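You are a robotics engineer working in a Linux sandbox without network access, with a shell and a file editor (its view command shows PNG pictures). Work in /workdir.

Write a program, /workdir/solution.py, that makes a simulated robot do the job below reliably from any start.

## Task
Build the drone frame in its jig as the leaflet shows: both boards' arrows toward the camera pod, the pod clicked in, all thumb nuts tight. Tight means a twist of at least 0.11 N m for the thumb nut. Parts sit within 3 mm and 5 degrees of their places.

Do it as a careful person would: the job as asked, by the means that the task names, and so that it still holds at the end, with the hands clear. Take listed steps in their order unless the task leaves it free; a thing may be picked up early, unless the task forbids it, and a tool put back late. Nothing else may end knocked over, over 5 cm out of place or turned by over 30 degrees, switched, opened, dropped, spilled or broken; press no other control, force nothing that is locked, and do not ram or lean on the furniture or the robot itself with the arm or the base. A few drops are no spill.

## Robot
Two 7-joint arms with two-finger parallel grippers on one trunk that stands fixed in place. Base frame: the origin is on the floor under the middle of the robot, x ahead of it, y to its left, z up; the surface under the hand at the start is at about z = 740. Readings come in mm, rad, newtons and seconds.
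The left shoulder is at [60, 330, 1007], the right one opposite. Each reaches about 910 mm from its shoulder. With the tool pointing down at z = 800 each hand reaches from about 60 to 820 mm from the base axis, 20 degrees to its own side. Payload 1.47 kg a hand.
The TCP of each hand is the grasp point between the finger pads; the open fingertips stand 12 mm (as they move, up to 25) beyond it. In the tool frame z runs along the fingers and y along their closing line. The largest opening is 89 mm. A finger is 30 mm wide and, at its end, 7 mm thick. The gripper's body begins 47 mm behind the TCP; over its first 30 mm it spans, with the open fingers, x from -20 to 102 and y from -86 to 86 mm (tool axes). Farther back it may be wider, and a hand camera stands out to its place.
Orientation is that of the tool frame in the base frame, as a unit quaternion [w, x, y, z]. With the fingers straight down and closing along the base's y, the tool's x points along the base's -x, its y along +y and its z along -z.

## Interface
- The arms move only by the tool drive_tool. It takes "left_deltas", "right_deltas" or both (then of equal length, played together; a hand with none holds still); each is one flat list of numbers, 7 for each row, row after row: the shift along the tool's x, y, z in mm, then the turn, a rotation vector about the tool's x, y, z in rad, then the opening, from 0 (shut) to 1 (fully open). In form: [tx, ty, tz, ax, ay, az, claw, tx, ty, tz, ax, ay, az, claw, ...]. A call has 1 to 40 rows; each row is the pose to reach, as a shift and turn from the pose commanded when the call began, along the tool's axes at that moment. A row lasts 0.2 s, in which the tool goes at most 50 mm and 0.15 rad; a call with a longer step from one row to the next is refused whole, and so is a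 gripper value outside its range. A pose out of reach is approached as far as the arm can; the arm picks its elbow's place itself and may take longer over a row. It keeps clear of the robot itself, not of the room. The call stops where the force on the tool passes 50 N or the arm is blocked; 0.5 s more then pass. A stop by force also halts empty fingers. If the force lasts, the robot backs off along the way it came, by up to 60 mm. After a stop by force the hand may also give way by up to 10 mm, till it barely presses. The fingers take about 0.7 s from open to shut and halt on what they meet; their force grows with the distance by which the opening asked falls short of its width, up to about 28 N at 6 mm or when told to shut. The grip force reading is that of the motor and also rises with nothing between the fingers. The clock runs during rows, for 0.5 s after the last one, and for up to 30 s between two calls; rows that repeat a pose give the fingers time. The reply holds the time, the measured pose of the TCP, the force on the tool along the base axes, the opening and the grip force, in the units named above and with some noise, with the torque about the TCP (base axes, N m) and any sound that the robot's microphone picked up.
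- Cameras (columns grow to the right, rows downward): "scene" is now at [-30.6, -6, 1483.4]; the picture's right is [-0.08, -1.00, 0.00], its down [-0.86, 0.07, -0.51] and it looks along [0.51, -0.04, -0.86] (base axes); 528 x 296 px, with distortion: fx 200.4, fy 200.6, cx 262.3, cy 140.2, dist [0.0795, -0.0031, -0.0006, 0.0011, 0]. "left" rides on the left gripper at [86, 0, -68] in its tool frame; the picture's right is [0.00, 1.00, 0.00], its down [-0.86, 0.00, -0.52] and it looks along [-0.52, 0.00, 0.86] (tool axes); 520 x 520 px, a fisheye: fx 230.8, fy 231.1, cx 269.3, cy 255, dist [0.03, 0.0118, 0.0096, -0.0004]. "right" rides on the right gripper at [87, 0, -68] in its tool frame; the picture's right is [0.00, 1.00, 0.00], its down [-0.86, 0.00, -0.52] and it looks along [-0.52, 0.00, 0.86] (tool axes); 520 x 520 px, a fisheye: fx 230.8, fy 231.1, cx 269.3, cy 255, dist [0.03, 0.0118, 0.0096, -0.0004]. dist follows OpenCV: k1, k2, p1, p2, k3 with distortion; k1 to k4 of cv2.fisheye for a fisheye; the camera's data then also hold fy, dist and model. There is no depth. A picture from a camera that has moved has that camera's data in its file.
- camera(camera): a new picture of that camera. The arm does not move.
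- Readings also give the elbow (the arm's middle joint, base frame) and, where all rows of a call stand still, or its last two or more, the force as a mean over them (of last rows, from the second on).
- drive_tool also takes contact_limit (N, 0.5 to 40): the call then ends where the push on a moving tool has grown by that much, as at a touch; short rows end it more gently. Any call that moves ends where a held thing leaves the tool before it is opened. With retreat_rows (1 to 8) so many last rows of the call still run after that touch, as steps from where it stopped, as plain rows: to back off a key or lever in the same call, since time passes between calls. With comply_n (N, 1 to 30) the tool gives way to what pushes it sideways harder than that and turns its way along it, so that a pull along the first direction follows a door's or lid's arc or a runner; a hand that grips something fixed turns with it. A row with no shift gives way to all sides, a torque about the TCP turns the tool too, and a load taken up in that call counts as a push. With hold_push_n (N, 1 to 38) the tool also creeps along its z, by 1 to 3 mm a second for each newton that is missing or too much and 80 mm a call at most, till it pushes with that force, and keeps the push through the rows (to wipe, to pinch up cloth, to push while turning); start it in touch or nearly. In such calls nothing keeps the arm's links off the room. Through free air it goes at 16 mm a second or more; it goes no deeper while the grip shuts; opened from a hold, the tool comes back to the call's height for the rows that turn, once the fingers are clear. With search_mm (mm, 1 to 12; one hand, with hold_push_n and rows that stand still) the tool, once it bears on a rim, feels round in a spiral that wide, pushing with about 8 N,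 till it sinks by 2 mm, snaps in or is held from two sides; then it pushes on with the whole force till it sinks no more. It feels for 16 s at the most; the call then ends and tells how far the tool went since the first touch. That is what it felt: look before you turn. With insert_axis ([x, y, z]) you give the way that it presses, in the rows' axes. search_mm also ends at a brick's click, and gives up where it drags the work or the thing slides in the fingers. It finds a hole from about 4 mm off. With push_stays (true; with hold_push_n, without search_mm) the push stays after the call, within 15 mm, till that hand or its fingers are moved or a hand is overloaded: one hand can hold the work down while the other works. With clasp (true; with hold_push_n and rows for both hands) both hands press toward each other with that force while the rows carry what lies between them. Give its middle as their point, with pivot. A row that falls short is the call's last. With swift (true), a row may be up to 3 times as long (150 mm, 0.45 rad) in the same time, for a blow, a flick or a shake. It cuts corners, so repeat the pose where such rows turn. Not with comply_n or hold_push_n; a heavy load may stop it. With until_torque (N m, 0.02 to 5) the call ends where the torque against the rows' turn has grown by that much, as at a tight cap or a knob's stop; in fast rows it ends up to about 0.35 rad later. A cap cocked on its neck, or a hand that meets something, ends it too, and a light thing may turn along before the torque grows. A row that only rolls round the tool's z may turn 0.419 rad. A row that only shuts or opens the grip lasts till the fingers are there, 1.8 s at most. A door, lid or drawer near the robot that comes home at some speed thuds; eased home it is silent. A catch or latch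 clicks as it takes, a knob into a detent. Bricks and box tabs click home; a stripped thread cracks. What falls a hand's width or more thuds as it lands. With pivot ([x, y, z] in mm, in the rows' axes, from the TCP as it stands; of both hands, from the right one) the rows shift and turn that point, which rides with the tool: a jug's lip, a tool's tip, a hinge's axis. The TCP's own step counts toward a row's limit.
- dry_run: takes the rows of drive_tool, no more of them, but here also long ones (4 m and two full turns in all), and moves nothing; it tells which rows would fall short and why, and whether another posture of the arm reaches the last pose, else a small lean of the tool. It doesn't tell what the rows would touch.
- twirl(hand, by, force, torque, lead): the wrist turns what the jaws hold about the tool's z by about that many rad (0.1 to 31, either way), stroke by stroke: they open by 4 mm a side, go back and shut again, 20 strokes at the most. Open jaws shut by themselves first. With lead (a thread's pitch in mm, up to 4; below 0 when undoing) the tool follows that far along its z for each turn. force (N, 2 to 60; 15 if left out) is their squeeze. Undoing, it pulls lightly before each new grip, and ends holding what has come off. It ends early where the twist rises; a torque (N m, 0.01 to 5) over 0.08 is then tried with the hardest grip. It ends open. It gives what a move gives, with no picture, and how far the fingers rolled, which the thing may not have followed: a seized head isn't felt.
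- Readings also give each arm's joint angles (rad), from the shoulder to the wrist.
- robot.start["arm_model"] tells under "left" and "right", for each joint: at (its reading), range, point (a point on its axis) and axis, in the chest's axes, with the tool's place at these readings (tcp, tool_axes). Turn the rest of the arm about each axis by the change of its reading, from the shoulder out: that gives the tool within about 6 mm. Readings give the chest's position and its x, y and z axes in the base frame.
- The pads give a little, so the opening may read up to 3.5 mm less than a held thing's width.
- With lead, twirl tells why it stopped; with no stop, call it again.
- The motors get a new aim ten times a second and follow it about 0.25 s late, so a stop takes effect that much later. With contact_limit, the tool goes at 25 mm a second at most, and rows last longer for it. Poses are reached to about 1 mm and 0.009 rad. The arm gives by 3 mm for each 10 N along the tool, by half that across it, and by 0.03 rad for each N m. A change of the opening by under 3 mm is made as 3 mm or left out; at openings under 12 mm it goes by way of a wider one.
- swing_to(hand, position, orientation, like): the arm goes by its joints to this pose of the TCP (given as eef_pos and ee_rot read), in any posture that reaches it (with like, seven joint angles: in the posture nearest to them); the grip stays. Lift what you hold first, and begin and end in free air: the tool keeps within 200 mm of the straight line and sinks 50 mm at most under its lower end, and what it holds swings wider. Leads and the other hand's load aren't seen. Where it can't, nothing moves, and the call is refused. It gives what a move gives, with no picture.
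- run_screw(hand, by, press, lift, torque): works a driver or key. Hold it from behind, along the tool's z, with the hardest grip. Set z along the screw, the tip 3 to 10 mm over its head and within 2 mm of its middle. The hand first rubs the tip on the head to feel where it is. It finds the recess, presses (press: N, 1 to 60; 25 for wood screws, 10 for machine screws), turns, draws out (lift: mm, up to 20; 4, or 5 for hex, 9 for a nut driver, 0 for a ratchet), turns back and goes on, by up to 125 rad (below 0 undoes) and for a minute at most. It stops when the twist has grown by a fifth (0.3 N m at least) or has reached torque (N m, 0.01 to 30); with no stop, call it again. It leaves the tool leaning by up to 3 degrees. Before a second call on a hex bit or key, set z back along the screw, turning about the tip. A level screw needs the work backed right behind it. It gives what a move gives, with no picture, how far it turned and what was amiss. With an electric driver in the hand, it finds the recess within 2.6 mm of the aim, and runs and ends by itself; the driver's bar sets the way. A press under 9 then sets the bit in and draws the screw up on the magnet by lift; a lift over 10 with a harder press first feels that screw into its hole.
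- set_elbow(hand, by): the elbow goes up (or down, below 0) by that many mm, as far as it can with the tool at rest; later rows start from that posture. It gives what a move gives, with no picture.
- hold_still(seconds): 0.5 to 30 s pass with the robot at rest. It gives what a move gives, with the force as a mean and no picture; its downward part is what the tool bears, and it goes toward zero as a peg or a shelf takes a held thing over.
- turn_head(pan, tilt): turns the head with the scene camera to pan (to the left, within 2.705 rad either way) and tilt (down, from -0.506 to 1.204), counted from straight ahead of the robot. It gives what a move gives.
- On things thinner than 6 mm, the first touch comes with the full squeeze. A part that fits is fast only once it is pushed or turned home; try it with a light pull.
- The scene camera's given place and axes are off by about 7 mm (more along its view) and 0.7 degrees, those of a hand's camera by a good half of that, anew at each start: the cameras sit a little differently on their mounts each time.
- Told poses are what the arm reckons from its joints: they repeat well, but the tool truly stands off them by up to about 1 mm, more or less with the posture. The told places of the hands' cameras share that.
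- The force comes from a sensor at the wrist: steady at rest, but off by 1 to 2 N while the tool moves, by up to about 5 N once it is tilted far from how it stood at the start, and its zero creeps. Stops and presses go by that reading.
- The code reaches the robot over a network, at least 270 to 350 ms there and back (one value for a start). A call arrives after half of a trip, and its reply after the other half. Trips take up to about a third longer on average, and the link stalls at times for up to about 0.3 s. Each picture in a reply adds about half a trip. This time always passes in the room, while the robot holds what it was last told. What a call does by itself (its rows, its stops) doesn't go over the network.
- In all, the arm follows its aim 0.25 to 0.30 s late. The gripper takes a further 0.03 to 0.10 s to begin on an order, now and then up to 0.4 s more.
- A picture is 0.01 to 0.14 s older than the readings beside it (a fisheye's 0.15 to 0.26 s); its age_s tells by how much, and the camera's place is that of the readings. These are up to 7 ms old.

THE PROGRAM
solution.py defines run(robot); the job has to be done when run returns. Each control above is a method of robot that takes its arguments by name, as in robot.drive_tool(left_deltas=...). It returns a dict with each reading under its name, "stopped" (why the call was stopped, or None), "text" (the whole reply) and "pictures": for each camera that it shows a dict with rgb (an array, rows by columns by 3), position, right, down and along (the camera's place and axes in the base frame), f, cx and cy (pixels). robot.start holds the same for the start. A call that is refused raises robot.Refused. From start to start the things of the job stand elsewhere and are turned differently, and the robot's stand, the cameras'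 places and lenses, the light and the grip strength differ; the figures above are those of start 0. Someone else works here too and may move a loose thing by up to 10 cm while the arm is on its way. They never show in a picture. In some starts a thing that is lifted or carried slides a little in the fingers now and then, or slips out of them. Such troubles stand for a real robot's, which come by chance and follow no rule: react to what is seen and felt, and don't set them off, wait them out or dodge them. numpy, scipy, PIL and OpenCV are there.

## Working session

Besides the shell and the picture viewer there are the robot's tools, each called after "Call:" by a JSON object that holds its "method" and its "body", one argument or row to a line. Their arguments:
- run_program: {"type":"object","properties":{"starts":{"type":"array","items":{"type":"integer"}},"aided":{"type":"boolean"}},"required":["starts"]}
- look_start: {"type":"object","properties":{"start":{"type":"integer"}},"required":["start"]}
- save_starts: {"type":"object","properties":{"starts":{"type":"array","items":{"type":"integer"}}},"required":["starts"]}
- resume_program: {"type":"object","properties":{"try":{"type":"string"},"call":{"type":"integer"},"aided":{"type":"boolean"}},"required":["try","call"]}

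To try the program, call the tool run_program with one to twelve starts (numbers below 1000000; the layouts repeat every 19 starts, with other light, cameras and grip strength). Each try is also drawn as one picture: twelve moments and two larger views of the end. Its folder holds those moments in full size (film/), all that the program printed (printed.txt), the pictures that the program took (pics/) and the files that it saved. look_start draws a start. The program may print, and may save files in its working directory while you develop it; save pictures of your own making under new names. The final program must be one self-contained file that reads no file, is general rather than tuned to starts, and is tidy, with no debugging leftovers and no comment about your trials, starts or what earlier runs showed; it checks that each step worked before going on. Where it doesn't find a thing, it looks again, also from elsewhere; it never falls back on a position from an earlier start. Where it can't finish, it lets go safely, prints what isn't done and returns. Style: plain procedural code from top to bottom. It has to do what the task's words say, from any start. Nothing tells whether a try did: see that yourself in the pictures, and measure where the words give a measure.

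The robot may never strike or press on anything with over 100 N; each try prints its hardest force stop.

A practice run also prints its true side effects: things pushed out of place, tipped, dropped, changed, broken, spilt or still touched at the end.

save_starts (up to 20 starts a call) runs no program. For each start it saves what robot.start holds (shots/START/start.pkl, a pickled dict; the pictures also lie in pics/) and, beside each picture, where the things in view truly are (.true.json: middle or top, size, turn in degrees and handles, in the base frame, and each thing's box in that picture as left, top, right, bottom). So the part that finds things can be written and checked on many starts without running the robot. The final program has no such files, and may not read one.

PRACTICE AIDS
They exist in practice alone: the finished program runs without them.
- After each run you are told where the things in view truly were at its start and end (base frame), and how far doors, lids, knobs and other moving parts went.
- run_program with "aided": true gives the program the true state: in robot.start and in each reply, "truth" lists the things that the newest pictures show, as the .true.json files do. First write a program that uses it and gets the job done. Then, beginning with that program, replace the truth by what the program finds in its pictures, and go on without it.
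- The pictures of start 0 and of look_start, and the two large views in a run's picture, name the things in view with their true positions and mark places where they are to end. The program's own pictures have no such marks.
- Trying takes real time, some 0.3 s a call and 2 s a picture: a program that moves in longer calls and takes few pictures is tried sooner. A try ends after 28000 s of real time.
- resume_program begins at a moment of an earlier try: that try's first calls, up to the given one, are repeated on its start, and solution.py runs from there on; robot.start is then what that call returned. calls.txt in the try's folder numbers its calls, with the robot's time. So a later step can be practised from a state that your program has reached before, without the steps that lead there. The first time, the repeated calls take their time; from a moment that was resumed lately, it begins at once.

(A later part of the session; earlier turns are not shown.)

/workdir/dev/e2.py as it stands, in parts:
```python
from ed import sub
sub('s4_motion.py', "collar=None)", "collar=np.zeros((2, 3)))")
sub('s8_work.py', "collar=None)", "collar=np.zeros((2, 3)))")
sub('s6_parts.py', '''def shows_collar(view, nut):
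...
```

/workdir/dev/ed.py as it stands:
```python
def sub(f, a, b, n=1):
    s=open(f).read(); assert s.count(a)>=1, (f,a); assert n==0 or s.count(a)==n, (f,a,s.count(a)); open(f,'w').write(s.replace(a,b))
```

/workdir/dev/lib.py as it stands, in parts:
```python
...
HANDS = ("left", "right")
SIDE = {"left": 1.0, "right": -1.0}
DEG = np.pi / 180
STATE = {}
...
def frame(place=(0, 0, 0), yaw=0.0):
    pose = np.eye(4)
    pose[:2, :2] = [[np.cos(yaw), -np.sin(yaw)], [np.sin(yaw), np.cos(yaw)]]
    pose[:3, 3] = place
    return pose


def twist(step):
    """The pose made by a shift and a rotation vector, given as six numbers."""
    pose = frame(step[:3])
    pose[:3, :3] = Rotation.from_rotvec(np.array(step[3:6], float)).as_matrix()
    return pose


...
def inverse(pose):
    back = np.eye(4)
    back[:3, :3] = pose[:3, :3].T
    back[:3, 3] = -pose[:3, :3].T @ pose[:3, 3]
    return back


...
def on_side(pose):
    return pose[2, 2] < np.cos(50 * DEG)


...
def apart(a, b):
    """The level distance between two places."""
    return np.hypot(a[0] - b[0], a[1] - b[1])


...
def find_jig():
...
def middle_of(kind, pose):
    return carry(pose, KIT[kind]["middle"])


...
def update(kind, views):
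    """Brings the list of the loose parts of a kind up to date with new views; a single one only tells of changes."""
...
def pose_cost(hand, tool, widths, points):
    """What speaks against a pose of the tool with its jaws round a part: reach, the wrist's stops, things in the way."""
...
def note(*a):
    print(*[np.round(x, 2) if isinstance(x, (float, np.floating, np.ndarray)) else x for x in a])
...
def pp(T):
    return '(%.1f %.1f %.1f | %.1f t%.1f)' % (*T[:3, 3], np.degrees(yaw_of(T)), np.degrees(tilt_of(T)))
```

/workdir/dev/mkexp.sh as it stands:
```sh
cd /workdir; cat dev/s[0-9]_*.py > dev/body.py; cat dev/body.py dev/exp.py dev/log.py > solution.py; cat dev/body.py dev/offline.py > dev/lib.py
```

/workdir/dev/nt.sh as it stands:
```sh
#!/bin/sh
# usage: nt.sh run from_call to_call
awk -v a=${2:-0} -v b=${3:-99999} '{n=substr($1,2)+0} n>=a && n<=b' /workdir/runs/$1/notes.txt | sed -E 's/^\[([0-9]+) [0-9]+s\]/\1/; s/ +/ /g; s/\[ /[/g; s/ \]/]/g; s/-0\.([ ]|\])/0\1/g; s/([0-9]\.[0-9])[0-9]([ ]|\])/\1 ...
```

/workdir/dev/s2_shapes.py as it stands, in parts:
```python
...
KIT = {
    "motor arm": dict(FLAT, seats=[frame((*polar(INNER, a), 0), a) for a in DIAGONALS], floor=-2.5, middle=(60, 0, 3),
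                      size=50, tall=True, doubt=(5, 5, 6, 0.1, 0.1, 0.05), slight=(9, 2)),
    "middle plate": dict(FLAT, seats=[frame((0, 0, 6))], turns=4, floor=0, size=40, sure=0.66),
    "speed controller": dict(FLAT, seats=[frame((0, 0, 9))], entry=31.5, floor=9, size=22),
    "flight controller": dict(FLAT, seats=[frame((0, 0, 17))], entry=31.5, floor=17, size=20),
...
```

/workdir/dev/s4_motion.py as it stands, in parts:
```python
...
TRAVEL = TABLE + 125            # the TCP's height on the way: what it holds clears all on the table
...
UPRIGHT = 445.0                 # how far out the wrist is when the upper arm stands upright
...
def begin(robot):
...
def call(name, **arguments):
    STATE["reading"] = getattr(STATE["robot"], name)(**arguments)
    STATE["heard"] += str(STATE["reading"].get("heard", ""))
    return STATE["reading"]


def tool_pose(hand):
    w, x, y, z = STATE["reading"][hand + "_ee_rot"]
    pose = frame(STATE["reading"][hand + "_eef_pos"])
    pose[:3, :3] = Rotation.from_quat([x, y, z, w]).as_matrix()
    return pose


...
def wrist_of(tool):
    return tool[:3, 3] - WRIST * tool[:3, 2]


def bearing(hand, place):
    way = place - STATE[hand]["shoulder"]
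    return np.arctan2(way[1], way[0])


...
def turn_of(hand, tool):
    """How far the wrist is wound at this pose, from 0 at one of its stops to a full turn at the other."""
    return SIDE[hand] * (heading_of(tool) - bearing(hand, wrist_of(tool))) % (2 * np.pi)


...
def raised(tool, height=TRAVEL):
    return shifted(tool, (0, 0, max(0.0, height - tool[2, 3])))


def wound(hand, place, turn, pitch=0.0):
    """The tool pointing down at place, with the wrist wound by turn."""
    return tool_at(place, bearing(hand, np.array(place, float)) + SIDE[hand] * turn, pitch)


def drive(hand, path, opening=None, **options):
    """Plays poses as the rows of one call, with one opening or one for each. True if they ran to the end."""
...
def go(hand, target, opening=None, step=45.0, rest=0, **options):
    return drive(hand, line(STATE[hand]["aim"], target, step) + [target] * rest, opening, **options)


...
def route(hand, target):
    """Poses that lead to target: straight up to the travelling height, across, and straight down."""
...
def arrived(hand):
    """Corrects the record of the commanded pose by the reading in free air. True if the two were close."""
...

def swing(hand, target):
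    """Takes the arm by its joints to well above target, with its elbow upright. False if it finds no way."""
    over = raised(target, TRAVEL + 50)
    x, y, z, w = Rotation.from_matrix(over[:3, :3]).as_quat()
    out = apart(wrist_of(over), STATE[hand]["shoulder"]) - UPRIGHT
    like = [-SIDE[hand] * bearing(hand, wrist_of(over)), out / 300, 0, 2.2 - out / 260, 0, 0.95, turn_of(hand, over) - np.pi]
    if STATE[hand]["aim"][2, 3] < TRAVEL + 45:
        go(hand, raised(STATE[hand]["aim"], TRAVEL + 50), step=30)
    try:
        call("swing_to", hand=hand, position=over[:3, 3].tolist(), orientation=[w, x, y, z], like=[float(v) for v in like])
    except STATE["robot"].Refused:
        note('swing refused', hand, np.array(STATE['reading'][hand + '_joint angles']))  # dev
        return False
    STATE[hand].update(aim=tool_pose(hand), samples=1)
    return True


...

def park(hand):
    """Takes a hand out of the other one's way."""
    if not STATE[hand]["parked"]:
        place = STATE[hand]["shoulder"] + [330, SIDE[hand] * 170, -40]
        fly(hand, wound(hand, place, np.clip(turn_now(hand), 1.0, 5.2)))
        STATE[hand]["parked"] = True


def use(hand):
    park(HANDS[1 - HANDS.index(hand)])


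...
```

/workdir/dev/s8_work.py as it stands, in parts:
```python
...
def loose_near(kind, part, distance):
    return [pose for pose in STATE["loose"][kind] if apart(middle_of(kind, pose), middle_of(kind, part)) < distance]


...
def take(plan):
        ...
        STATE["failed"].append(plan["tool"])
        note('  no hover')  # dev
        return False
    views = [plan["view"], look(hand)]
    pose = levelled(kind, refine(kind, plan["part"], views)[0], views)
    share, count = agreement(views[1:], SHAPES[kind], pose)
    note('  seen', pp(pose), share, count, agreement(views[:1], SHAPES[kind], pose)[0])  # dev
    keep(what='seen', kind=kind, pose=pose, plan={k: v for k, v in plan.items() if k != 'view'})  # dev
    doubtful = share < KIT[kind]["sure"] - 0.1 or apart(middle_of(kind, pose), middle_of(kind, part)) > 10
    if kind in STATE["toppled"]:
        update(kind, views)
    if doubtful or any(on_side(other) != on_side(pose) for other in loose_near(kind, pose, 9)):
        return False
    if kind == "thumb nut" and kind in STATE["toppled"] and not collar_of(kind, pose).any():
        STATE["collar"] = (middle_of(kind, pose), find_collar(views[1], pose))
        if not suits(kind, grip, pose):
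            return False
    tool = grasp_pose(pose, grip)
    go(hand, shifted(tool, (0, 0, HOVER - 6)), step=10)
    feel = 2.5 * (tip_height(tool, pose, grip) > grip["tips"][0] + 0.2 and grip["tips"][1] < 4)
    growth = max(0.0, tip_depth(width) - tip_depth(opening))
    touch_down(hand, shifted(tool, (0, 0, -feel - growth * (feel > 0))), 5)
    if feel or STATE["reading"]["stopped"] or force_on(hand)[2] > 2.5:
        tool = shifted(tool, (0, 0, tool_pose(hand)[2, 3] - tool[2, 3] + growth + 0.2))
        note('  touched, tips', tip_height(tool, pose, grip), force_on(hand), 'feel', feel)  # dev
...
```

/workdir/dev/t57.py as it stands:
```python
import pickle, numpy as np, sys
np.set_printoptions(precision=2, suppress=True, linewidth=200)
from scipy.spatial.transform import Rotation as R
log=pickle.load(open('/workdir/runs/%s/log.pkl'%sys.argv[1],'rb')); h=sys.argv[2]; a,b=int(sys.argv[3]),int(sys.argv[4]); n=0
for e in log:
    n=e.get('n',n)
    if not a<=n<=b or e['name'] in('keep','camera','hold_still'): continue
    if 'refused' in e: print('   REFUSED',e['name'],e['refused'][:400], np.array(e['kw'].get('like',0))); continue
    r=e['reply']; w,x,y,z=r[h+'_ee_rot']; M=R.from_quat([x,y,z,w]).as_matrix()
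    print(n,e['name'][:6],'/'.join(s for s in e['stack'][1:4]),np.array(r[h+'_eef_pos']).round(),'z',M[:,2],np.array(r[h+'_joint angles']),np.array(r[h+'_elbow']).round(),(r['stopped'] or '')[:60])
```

View /workdir/tmp/a.png

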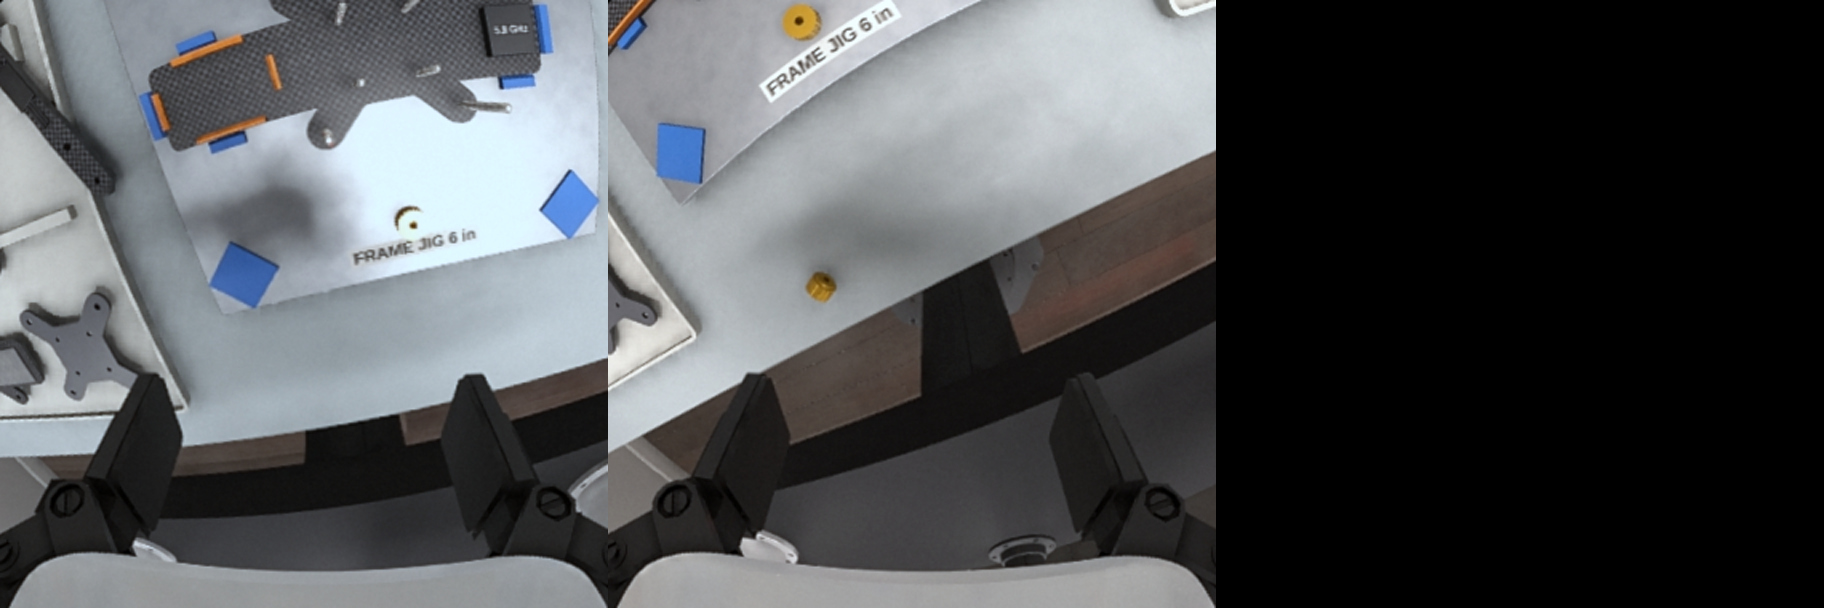

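```bash
cd /workdir/dev; sh nt.sh 022_start51 462 490; sh nt.sh 027_start1 110 125 200; python3 t57.py 027_start1 right 110 124;  python3 t57.py 022_start53 right 486 494
```

```text
463 frame [2.3 -0.0 0.2] (0.7 199)
463 seated [-0.3 -0.2 -0.0 0.0 -0.0 0.] 0.93
466 take thumb nut left (582.2 -49.9 739.9 | 90.0 t0.0) x 10.5 yaw 0 lean 0 cost 2.2 
469 seen (582.7 -49.8 739.9 | 90.0 t0.0) 0.0 53 1.0
469 NOT TAKEN (581.9 -39.5 802.3 | -90.2 t0.2) None
473 changed thumb nut (582.2 -49.9 739.9 | -0.0 t0.0) -> ['(522.4 -85.0 744.8 | -0.0 t0.0)', '(550.5 -119.9 745.1 | 0.0 t0.0)', '(610.0 -39.4 741.6 | -0.0 t0.0)']
476 take thumb nut left (610.0 -39.4 741.6 | 90.0 t0.0) x 0 yaw 0 lean 0 cost 2.0 
479 seen (609.9 -39.2 741.3 | 90.0 t0.0) 1.0 54 0.92
482 shut 15.7 [0.1 -0.3 0.6] tips 1.76
486 in hand [0.0 0.2 -0.2 0. 0 0.] 0.7 g 28.0
486 frame [2.2 0.1 0] (0.7 185)
489 in hand [0.0 0.2 -0.3 0. -0.0 0] 1.0 g 27.9
112 seen (637.8 -285.2 739.1 | -180.0 t0.0) 0.9 53 0.88
115 shut 11.3 [0.3 0. -0.1] tips 16.76
117 not arrived right (365.1 -249.4 786.3 | 35.2 t64.0) (374.8 -250.8 864.5 | 33.5 t61.9) [0.3 -0.5 -0.3 3.1 2.2 0.5 -2.7]
118 not arrived right (365.1 -249.4 786.3 | 35.2 t64.0) (372.1 -250.2 838.8 | 34.3 t62.5) [0.5 -0.4 -0.7 3.0 2.3 0.5 -3.0]
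119 swing refused right [0.6 -0.9 -0.5 3.0 2.2 0.1 -2.7]
121 swing refused right [2.5 -1.3 -1.3 1.7 1.8 -1.6 -3.0]
122 not arrived right (365.1 -249.4 786.3 | 35.2 t64.0) (384.1 -238.0 871.0 | 38.2 t53.5) [1.4 -1.6 -1.2 3.0 1.1 -0.9 -2.2]
123 not arrived right (365.1 -249.4 786.3 | 35.2 t64.0) (384.5 -238.2 870.8 | 38.2 t53.4) [1.4 -1.6 -1.2 3.0 1.2 -0.9 -2.2]
110 drive_ drive/<genexpr>/fly [ 638. -285.  817.] z [ 0.  0. -1.] [ 0.21  0.54 -0.15  1.75  0.11  0.85  0.01] [ 253. -297. 1231.] 
113 drive_ drive/go/take [ 638. -285.  810.] z [ 0.  0. -1.] [ 0.21  0.56 -0.15  1.76  0.11  0.84  0.01] [ 256. -297. 1229.] 
114 drive_ drive/go/touch_down [ 638. -286.  780.] z [ 0.  0. -1.] [ 0.2   0.61 -0.14  1.77  0.12  0.78 -0.  ] [ 267. -296. 1218.] 
115 drive_ drive/go/take [ 638. -286.  781.] z [ 0.  0. -1.] [ 0.2   0.61 -0.14  1.77  0.12  0.78 -0.  ] [ 267. -296. 1218.] 
116 drive_ drive/rise/take [ 638. -286.  865.] z [-0.  0. -1.] [ 0.21  0.47 -0.15  1.72  0.09  0.96  0.02] [ 237. -301. 1245.] 
117 drive_ drive/<genexpr>/fly [ 375. -251.  864.] z [ 0.73  0.49 -0.47] [ 0.33 -0.58 -0.34  3.1   2.28  0.5  -2.79] [ -47. -385. 1279.] 
118 drive_ drive/<genexpr>/fly [ 372. -250.  839.] z [ 0.73  0.5  -0.46] [ 0.56 -0.47 -0.7   3.08  2.32  0.58 -3.04] [  -4. -411. 1286.] 
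119 drive_ drive/go/swing [ 372. -250.  915.] z [ 0.73  0.5  -0.46] [ 0.6  -0.92 -0.53  3.06  2.2   0.1  -2.72] [ -95. -468. 1220.] 
   REFUSED swing_to it found no way there; nothing moved [-0.37 -1.04  0.    3.4   0.    0.95 -0.98]
120 drive_ drive/straighten/fly [ 484. -220.  915.] z [ 0.03  0.05 -1.  ] [ 2.52 -1.31 -1.36  1.79  1.87 -1.66 -3.06] [ 317. -452. 1094.] 
121 set_el straighten/fly/lay_down [ 483. -221.  915.] z [ 0.03  0.06 -1.  ] [ 2.52 -1.31 -1.36  1.79  1.87 -1.65 -3.06] [ 317. -453. 1094.] 
   REFUSED swing_to it found no way there; nothing moved [ 0.22 -0.06  0.    2.27  0.    0.95 -0.91]
122 drive_ drive/<genexpr>/fly [ 384. -238.  871.] z [ 0.61  0.53 -0.59] [ 1.49 -1.62 -1.27  3.05  1.19 -0.95 -2.23] [  85. -627. 1009.] 
123 drive_ drive/<genexpr>/fly [ 384. -238.  871.] z [ 0.61  0.52 -0.6 ] [ 1.49 -1.61 -1.27  3.05  1.2  -0.95 -2.23] [  86. -627. 1010.] 
124 drive_ drive/go/touch_down [ 381. -240.  852.] z [ 0.63  0.53 -0.57] [ 1.5  -2.02 -1.46  3.05  1.05 -1.25 -2.46] [  92. -600.  886.] 
488 drive_ drive/<genexpr>/fly [ 391. -500.  967.] z [ 0.  0. -1.] [-0.4  -0.33 -0.07  2.38 -0.02  1.09 -2.06] [  17. -315. 1301.] 
489 drive_ drive/<genexpr>/fly [ 194. -374.  925.] z [ 0.01 -0.   -1.  ] [-0.33 -1.42  0.01  3.02  0.01  1.54 -2.16] [-206. -237. 1104.] 
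490 drive_ drive/<genexpr>/fly [ 193. -374.  926.] z [ 0.  0. -1.] [-0.33 -1.41  0.01  3.01  0.01  1.54 -2.16] [-205. -237. 1105.] 
   REFUSED swing_to it found no way there; nothing moved [-0.21 -1.16  0.    3.54  0.    0.95 -2.08]
491 drive_ drive/straighten/fly [ 483. -470.  914.] z [-0.  0. -1.] [-0.31 -0.02 -0.01  2.22  0.    0.94 -2.15] [ 105. -345. 1301.] 
492 set_el straighten/fly/survey [ 483. -470.  914.] z [ 0.  0. -1.] [-0.31 -0.02 -0.01  2.22  0.    0.94 -2.15] [ 105. -345. 1301.] 
493 swing_ swing/straighten/fly [ 483. -470.  914.] z [ 0.  0. -1.] [-0.31 -0.02 -0.01  2.22  0.    0.94 -2.15] [ 105. -345. 1301.] 
494 drive_ drive/<genexpr>/fly [ 195. -364.  917.] z [ 0.  0. -1.] [-0.27 -1.43  0.01  3.04  0.02  1.53 -2.14] [-212. -253. 1101.] 
```

```bash
cd /workdir/dev; cp exp.py exp_flip1.py; python3 - <<'E'
from ed import sub
s=open('s4_motion.py').read()
a=s.index('def swing(hand, target):'); b=s.index('def park(hand):')
s=s[:a]+'''def posture_pose(hand, joints):
    """The tool's pose at these joint angles."""
    start = STATE["robot"].start
    model, pose, tool = start["arm_model"][hand], frame(start["chest position"]), np.eye(4)
    pose[:3, :3] = np.transpose(start["chest axes"])
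    for angle, at, point, axis in zip(joints, model["at"], model["point"], model["axis"]):
        pose = pose @ frame(point) @ twist(np.r_[0, 0, 0, np.multiply(axis, angle - at)]) @ inverse(frame(point))
    tool[:3] = np.column_stack([*model["tool_axes"], model["tcp"]])
    return pose @ tool


def swing(hand, target, joints):
    """Takes the arm by its joints to target, in the posture nearest to these angles. False if it finds no way."""
    x, y, z, w = Rotation.from_matrix(target[:3, :3]).as_quat()
    try:
        call("swing_to", hand=hand, position=target[:3, 3].tolist(), orientation=[w, x, y, z], like=joints.tolist())
    except STATE["robot"].Refused:
        note('swing refused', hand, np.array(STATE['reading'][hand + '_joint angles']), joints, pp(target))  # dev
        return False
    STATE[hand].update(aim=tool_pose(hand), samples=1)
    return True


def straighten(hand, target):
    """Brings an arm whose elbow or wrist has drifted aside back upright, well above target, if need be in stages."""
    over = raised(target, TRAVEL + 50)
    out = max(-200.0, apart(wrist_of(over), STATE[hand]["shoulder"]) - UPRIGHT)
    upright = np.array([-SIDE[hand] * bearing(hand, wrist_of(over)), out / 300, 0, 2.2 - out / 260, 0, 0.95,
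                        turn_of(hand, over) - np.pi])
    if STATE[hand]["aim"][2, 3] < TRAVEL + 45:
        go(hand, raised(STATE[hand]["aim"], TRAVEL + 50), step=30)
    if not swing(hand, over, upright):
        for joints in np.linspace(STATE["reading"][hand + "_joint angles"], upright, 4)[1:3]:
            swing(hand, raised(posture_pose(hand, joints), TRAVEL + 50), joints)
        swing(hand, over, upright)


def fly(hand, target, opening=None):
    """Takes the tool to target through free air. True if it got there and no stop came between."""
    STATE[hand]["parked"] = False
    joints = STATE["reading"][hand + "_joint angles"]
    far = apart(STATE[hand]["aim"][:3, 3], target[:3, 3]) > 120
    drifted = far and (abs(joints[2]) > 0.6 or abs(joints[4]) > 0.45) or abs(joints[4]) > 1.4 or joints[5] < 0
    for attempt in range(4):
        if attempt == 2 or (attempt == 0 and drifted and not STATE["held"]):
            straighten(hand, target)
        path = route(hand, target) + [target] * 2
        if not all(drive(hand, path[i:i + 40], opening) for i in range(0, len(path), 40)):
            return False
        if arrived(hand):
            return True
        note('not arrived', hand, pp(target), pp(tool_pose(hand)), np.array(STATE['reading'][hand + '_joint angles']))  # dev
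    return False


'''+s[b:]
open('s4_motion.py','w').write(s)
sub('s8_work.py', '''    doubtful = share < KIT[kind]["sure"] - 0.1 or apart(middle_of(kind, pose), middle_of(kind, part)) > 10
    if kind in STATE["toppled"]:
        update(kind, views)
    if doubtful or any(on_side(other) != on_side(pose) for other in loose_near(kind, pose, 9)):
        return False
''', '''    if kind in STATE["toppled"]:
        update(kind, views)
    if any(on_side(other) != on_side(pose) for other in loose_near(kind, pose, 9)):
        return False
    if share < KIT[kind]["sure"] - 0.1 or apart(middle_of(kind, pose), middle_of(kind, part)) > 10:
        STATE["failed"].append(plan["tool"])
        return False
''')
E
cat > exp.py <<'E'


def run(robot):
    begin(robot)
    rng = np.random.default_rng(int(abs(robot.start['left_eef_pos'][0] * 10 + robot.start['right_eef_pos'][1] * 7)))
    STATE["jig"] = STATE["frame"] = find_jig()
    J = lambda hand: np.array(STATE['reading'][hand + '_joint angles'])
    note('fk', [pp(posture_pose(h, J(h))) + pp(tool_pose(h)) for h in HANDS])
    for hand in HANDS:
        use(hand)
        for cycle in range(10):
            place = STATE['jig'][:3, 3] + [rng.choice([-86, -172, -172]), rng.choice([0, 0, 45, -45]), 100]
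            while True:
                first = wound(hand, (*(STATE['jig'][:2, 3] + [rng.uniform(-170, 100), SIDE[hand] * rng.uniform(-40, 300)]), 865), rng.uniform(0.4, 5.9), rng.choice([0, 6, 11, 16]) * DEG)
                steep = wound(hand, place, np.pi + rng.uniform(-1.5, 1.5), -rng.choice([51, 56, 64, 70]) * DEG)
                last = wound(hand, (*(place[:2] + rng.uniform(-50, 50, 2)), 865), rng.uniform(0.4, 5.9))
                if all(pose_cost(hand, p, (15, 20), np.zeros((1, 3))) < 32 for p in (first, steep, last)):
                    break
            STATE['held'] = None
            a = fly(hand, first); ja = J(hand)
            STATE['held'] = True
            b = fly(hand, steep); jb = J(hand)
            STATE['held'] = None
            if cycle % 3 == 2:
                drive(hand, route(hand, last)[:40]); note('   plain', J(hand))
            c = fly(hand, last)
            note(hand, cycle, a, ja, b, jb, c, J(hand))
E
sh mkexp.sh
```

```text
(no output)
```

Call:
{"method": "run_program", "body": {
  "starts": [0,1,3,5],
  "aided": true
}}

```text
start 0: the program ran to its end; ended at 303 s after 91 calls; force stops 0; side effects: none; picture: runs/031_start0/film.png
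truly, at the start (base frame, mm): motor arm middle [459.0, 372.0, 772.0], turned 0.0 degrees; motor arm middle [459.0, 314.0, 772.0], turned 0.0 degrees; motor arm middle [586.0, 238.0, 759.0], turned -73.0 degrees; motor arm middle [459.0, 198.0, 772.0], turned 0.0 degrees; middle plate middle [318.0, 215.0, 755.0], turned -90.0 degrees; top plate middle [318.0, 332.0, 756.0], turned -90.0 degrees; speed controller middle [318.0, -210.0, 757.0], turned -90.0 degrees; flight controller middle [318.0, -292.0, 757.0], turned -90.0 degrees; spacer middle [554.0, -316.0, 754.0], turned -164.0 degrees; spacer middle [508.0, -143.0, 754.0], turned -92.0 degrees; spacer middle [587.0, -167.0, 754.0], turned -20.0 degrees; spacer middle [607.0, -214.0, 754.0], turned -113.0 degrees; thumb nut middle [255.0, -242.0, 745.0], turned -139.0 degrees; thumb nut middle [405.0, -145.0, 745.0], turned -20.0 degrees; thumb nut middle [420.0, -277.0, 751.0], turned 47.0 degrees; thumb nut middle [406.0, -342.0, 751.0], turned -34.0 degrees
truly, at the end (base frame, mm): motor arm middle [459.0, 372.0, 772.0], turned 0.0 degrees; motor arm middle [459.0, 314.0, 772.0], turned 0.0 degrees; motor arm middle [586.0, 238.0, 759.0], turned -73.0 degrees; motor arm middle [459.0, 198.0, 772.0], turned 0.0 degrees; middle plate middle [318.0, 215.0, 755.0], turned -90.0 degrees; top plate middle [318.0, 332.0, 756.0], turned -90.0 degrees; speed controller middle [318.0, -210.0, 757.0], turned -90.0 degrees; flight controller middle [318.0, -292.0, 757.0], turned -90.0 degrees; spacer middle [554.0, -316.0, 754.0], turned -164.0 degrees; spacer middle [508.0, -143.0, 754.0], turned -92.0 degrees; spacer middle [587.0, -167.0, 754.0], turned -20.0 degrees; spacer middle [607.0, -214.0, 754.0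], turned -113.0 degrees; thumb nut middle [255.0, -242.0, 745.0], turned -139.0 degrees; thumb nut middle [405.0, -145.0, 745.0], turned -20.0 degrees; thumb nut middle [420.0, -277.0, 751.0], turned 47.0 degrees; thumb nut middle [406.0, -342.0, 751.0], turned -34.0 degrees
real 412 s, began 18:24:27

start 1: the program ran to its end; ended at 289 s after 85 calls; force stops 0; side effects: none; picture: runs/031_start1/film.png
truly, at the start (base frame, mm): motor arm middle [564.0, 275.0, 772.0], turned -4.0 degrees; motor arm middle [560.0, 217.0, 772.0], turned -4.0 degrees; motor arm middle [556.0, 159.0, 772.0], turned -4.0 degrees; motor arm middle [568.0, 74.0, 772.0], turned 21.0 degrees; middle plate middle [412.0, 128.0, 755.0], turned -94.0 degrees; top plate middle [420.0, 245.0, 756.0], turned -94.0 degrees; speed controller middle [418.0, -310.0, 757.0], turned -90.0 degrees; flight controller middle [418.0, -392.0, 757.0], turned -90.0 degrees; spacer middle [638.0, -248.0, 754.0], turned 132.0 degrees; spacer middle [656.0, -451.0, 754.0], turned -8.0 degrees; spacer middle [574.0, -304.0, 759.0], turned 97.0 degrees; spacer middle [638.0, -284.0, 754.0], turned 96.0 degrees; thumb nut middle [497.0, -308.0, 751.0], turned 75.0 degrees; thumb nut middle [344.0, -487.0, 745.0], turned -84.0 degrees; thumb nut middle [521.0, -546.0, 745.0], turned 114.0 degrees; thumb nut middle [360.0, -356.0, 745.0], turned 120.0 degrees
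truly, at the end (base frame, mm): motor arm middle [564.0, 275.0, 772.0], turned -4.0 degrees; motor arm middle [560.0, 217.0, 772.0], turned -4.0 degrees; motor arm middle [556.0, 159.0, 772.0], turned -4.0 degrees; motor arm middle [568.0, 74.0, 772.0], turned 21.0 degrees; middle plate middle [412.0, 128.0, 755.0], turned -94.0 degrees; top plate middle [420.0, 245.0, 756.0], turned -94.0 degrees; speed controller middle [418.0, -310.0, 757.0], turned -90.0 degrees; flight controller middle [418.0, -392.0, 757.0], turned -90.0 degrees; spacer middle [638.0, -248.0, 754.0], turned 132.0 degrees; spacer middle [656.0, -451.0, 754.0], turned -8.0 degrees; spacer middle [574.0, -304.0, 759.0], turned 97.0 degrees; spacer middle [638.0, -284.0, 754.0], turned 96.0 degrees; thumb nut middle [497.0, -308.0, 751.0], turned 75.0 degrees; thumb nut middle [344.0, -487.0, 745.0], turned -84.0 degrees; thumb nut middle [521.0, -546.0, 745.0], turned 114.0 degrees; thumb nut middle [360.0, -356.0, 745.0], turned 120.0 degrees
real 377 s, began 18:24:27

start 3: the program ran to its end; ended at 295 s after 91 calls; force stops 0; side effects: none; picture: runs/031_start3/film.png
truly, at the start (base frame, mm): motor arm middle [506.0, 319.0, 772.0], turned -1.0 degrees; motor arm middle [505.0, 261.0, 772.0], turned -1.0 degrees; motor arm middle [503.0, 203.0, 772.0], turned -1.0 degrees; motor arm middle [647.0, 145.0, 759.0], turned 108.0 degrees; middle plate middle [361.0, 166.0, 755.0], turned -91.0 degrees; top plate middle [364.0, 283.0, 756.0], turned -91.0 degrees; speed controller middle [368.0, -260.0, 757.0], turned -90.0 degrees; flight controller middle [368.0, -342.0, 757.0], turned -90.0 degrees; spacer middle [664.0, -197.0, 754.0], turned -86.0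 degrees; spacer middle [659.0, -282.0, 754.0], turned 151.0 degrees; spacer middle [607.0, -324.0, 754.0], turned -164.0 degrees; spacer middle [639.0, -248.0, 754.0], turned 74.0 degrees; thumb nut middle [476.0, -233.0, 751.0], turned -32.0 degrees; thumb nut middle [420.0, -273.0, 751.0], turned -166.0 degrees; thumb nut middle [294.0, -341.0, 745.0], turned 88.0 degrees; thumb nut middle [444.0, -339.0, 751.0], turned 123.0 degrees
truly, at the end (base frame, mm): motor arm middle [506.0, 319.0, 772.0], turned -1.0 degrees; motor arm middle [505.0, 261.0, 772.0], turned -1.0 degrees; motor arm middle [503.0, 203.0, 772.0], turned -1.0 degrees; motor arm middle [647.0, 145.0, 759.0], turned 108.0 degrees; middle plate middle [361.0, 166.0, 755.0], turned -91.0 degrees; top plate middle [364.0, 283.0, 756.0], turned -91.0 degrees; speed controller middle [368.0, -260.0, 757.0], turned -90.0 degrees; flight controller middle [368.0, -342.0, 757.0], turned -90.0 degrees; spacer middle [664.0, -197.0, 754.0], turned -86.0 degrees; spacer middle [659.0, -282.0, 754.0], turned 151.0 degrees; spacer middle [607.0, -324.0, 754.0], turned -164.0 degrees; spacer middle [639.0, -248.0, 754.0], turned 74.0 degrees; thumb nut middle [476.0, -233.0, 751.0], turned -32.0 degrees; thumb nut middle [420.0, -273.0, 751.0], turned -166.0 degrees; thumb nut middle [294.0, -341.0, 745.0], turned 88.0 degrees; thumb nut middle [444.0, -339.0, 751.0], turned 123.0 degrees
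real 395 s, began 18:24:26

start 5: the program ran to its end; ended at 315 s after 95 calls; force stops 0; side effects: none; picture: runs/031_start5/film.png
truly, at the start (base frame, mm): motor arm middle [659.0, 322.0, 772.0], turned 0.0 degrees; motor arm middle [659.0, 264.0, 772.0], turned 0.0 degrees; motor arm middle [659.0, 206.0, 772.0], turned 0.0 degrees; motor arm middle [772.0, 112.0, 767.0], turned 27.0 degrees; middle plate middle [518.0, 165.0, 755.0], turned -90.0 degrees; top plate middle [518.0, 282.0, 756.0], turned -90.0 degrees; speed controller middle [524.0, -248.0, 757.0], turned -88.0 degrees; flight controller middle [526.0, -330.0, 757.0], turned -88.0 degrees; spacer middle [681.0, -230.0, 759.0], turned -74.0 degrees; spacer middle [684.0, -330.0, 759.0], turned -110.0 degrees; spacer middle [802.0, -355.0, 754.0], turned -83.0 degrees; thumb nut middle [590.0, -431.0, 745.0], turned -61.0 degrees; thumb nut middle [570.0, -216.0, 751.0], turned -136.0 degrees; thumb nut middle [522.0, -432.0, 745.0], turned 154.0 degrees; thumb nut middle [705.0, -435.0, 745.0], turned -93.0 degrees; camera pod middle [605.0, -335.0, 766.0], turned 82.0 degrees
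truly, at the end (base frame, mm): motor arm middle [659.0, 322.0, 772.0], turned 0.0 degrees; motor arm middle [659.0, 264.0, 772.0], turned 0.0 degrees; motor arm middle [659.0, 206.0, 772.0], turned 0.0 degrees; motor arm middle [772.0, 112.0, 767.0], turned 27.0 degrees; middle plate middle [518.0, 165.0, 755.0], turned -90.0 degrees; top plate middle [518.0, 282.0, 756.0], turned -90.0 degrees; speed controller middle [524.0, -248.0, 757.0], turned -88.0 degrees; flight controller middle [526.0, -330.0, 757.0], turned -88.0 degrees; spacer middle [681.0, -230.0, 759.0], turned -74.0 degrees; spacer middle [684.0, -330.0, 759.0], turned -110.0 degrees; spacer middle [802.0, -355.0, 754.0], turned -83.0 degrees; thumb nut middle [590.0, -431.0, 745.0], turned -61.0 degrees; thumb nut middle [570.0, -216.0, 751.0], turned -136.0 degrees; thumb nut middle [522.0, -432.0, 745.0], turned 154.0 degrees; thumb nut middle [705.0, -435.0, 745.0], turned -93.0 degrees; camera pod middle [605.0, -335.0, 766.0], turned 82.0 degrees
real 423 s, began 18:24:27
```

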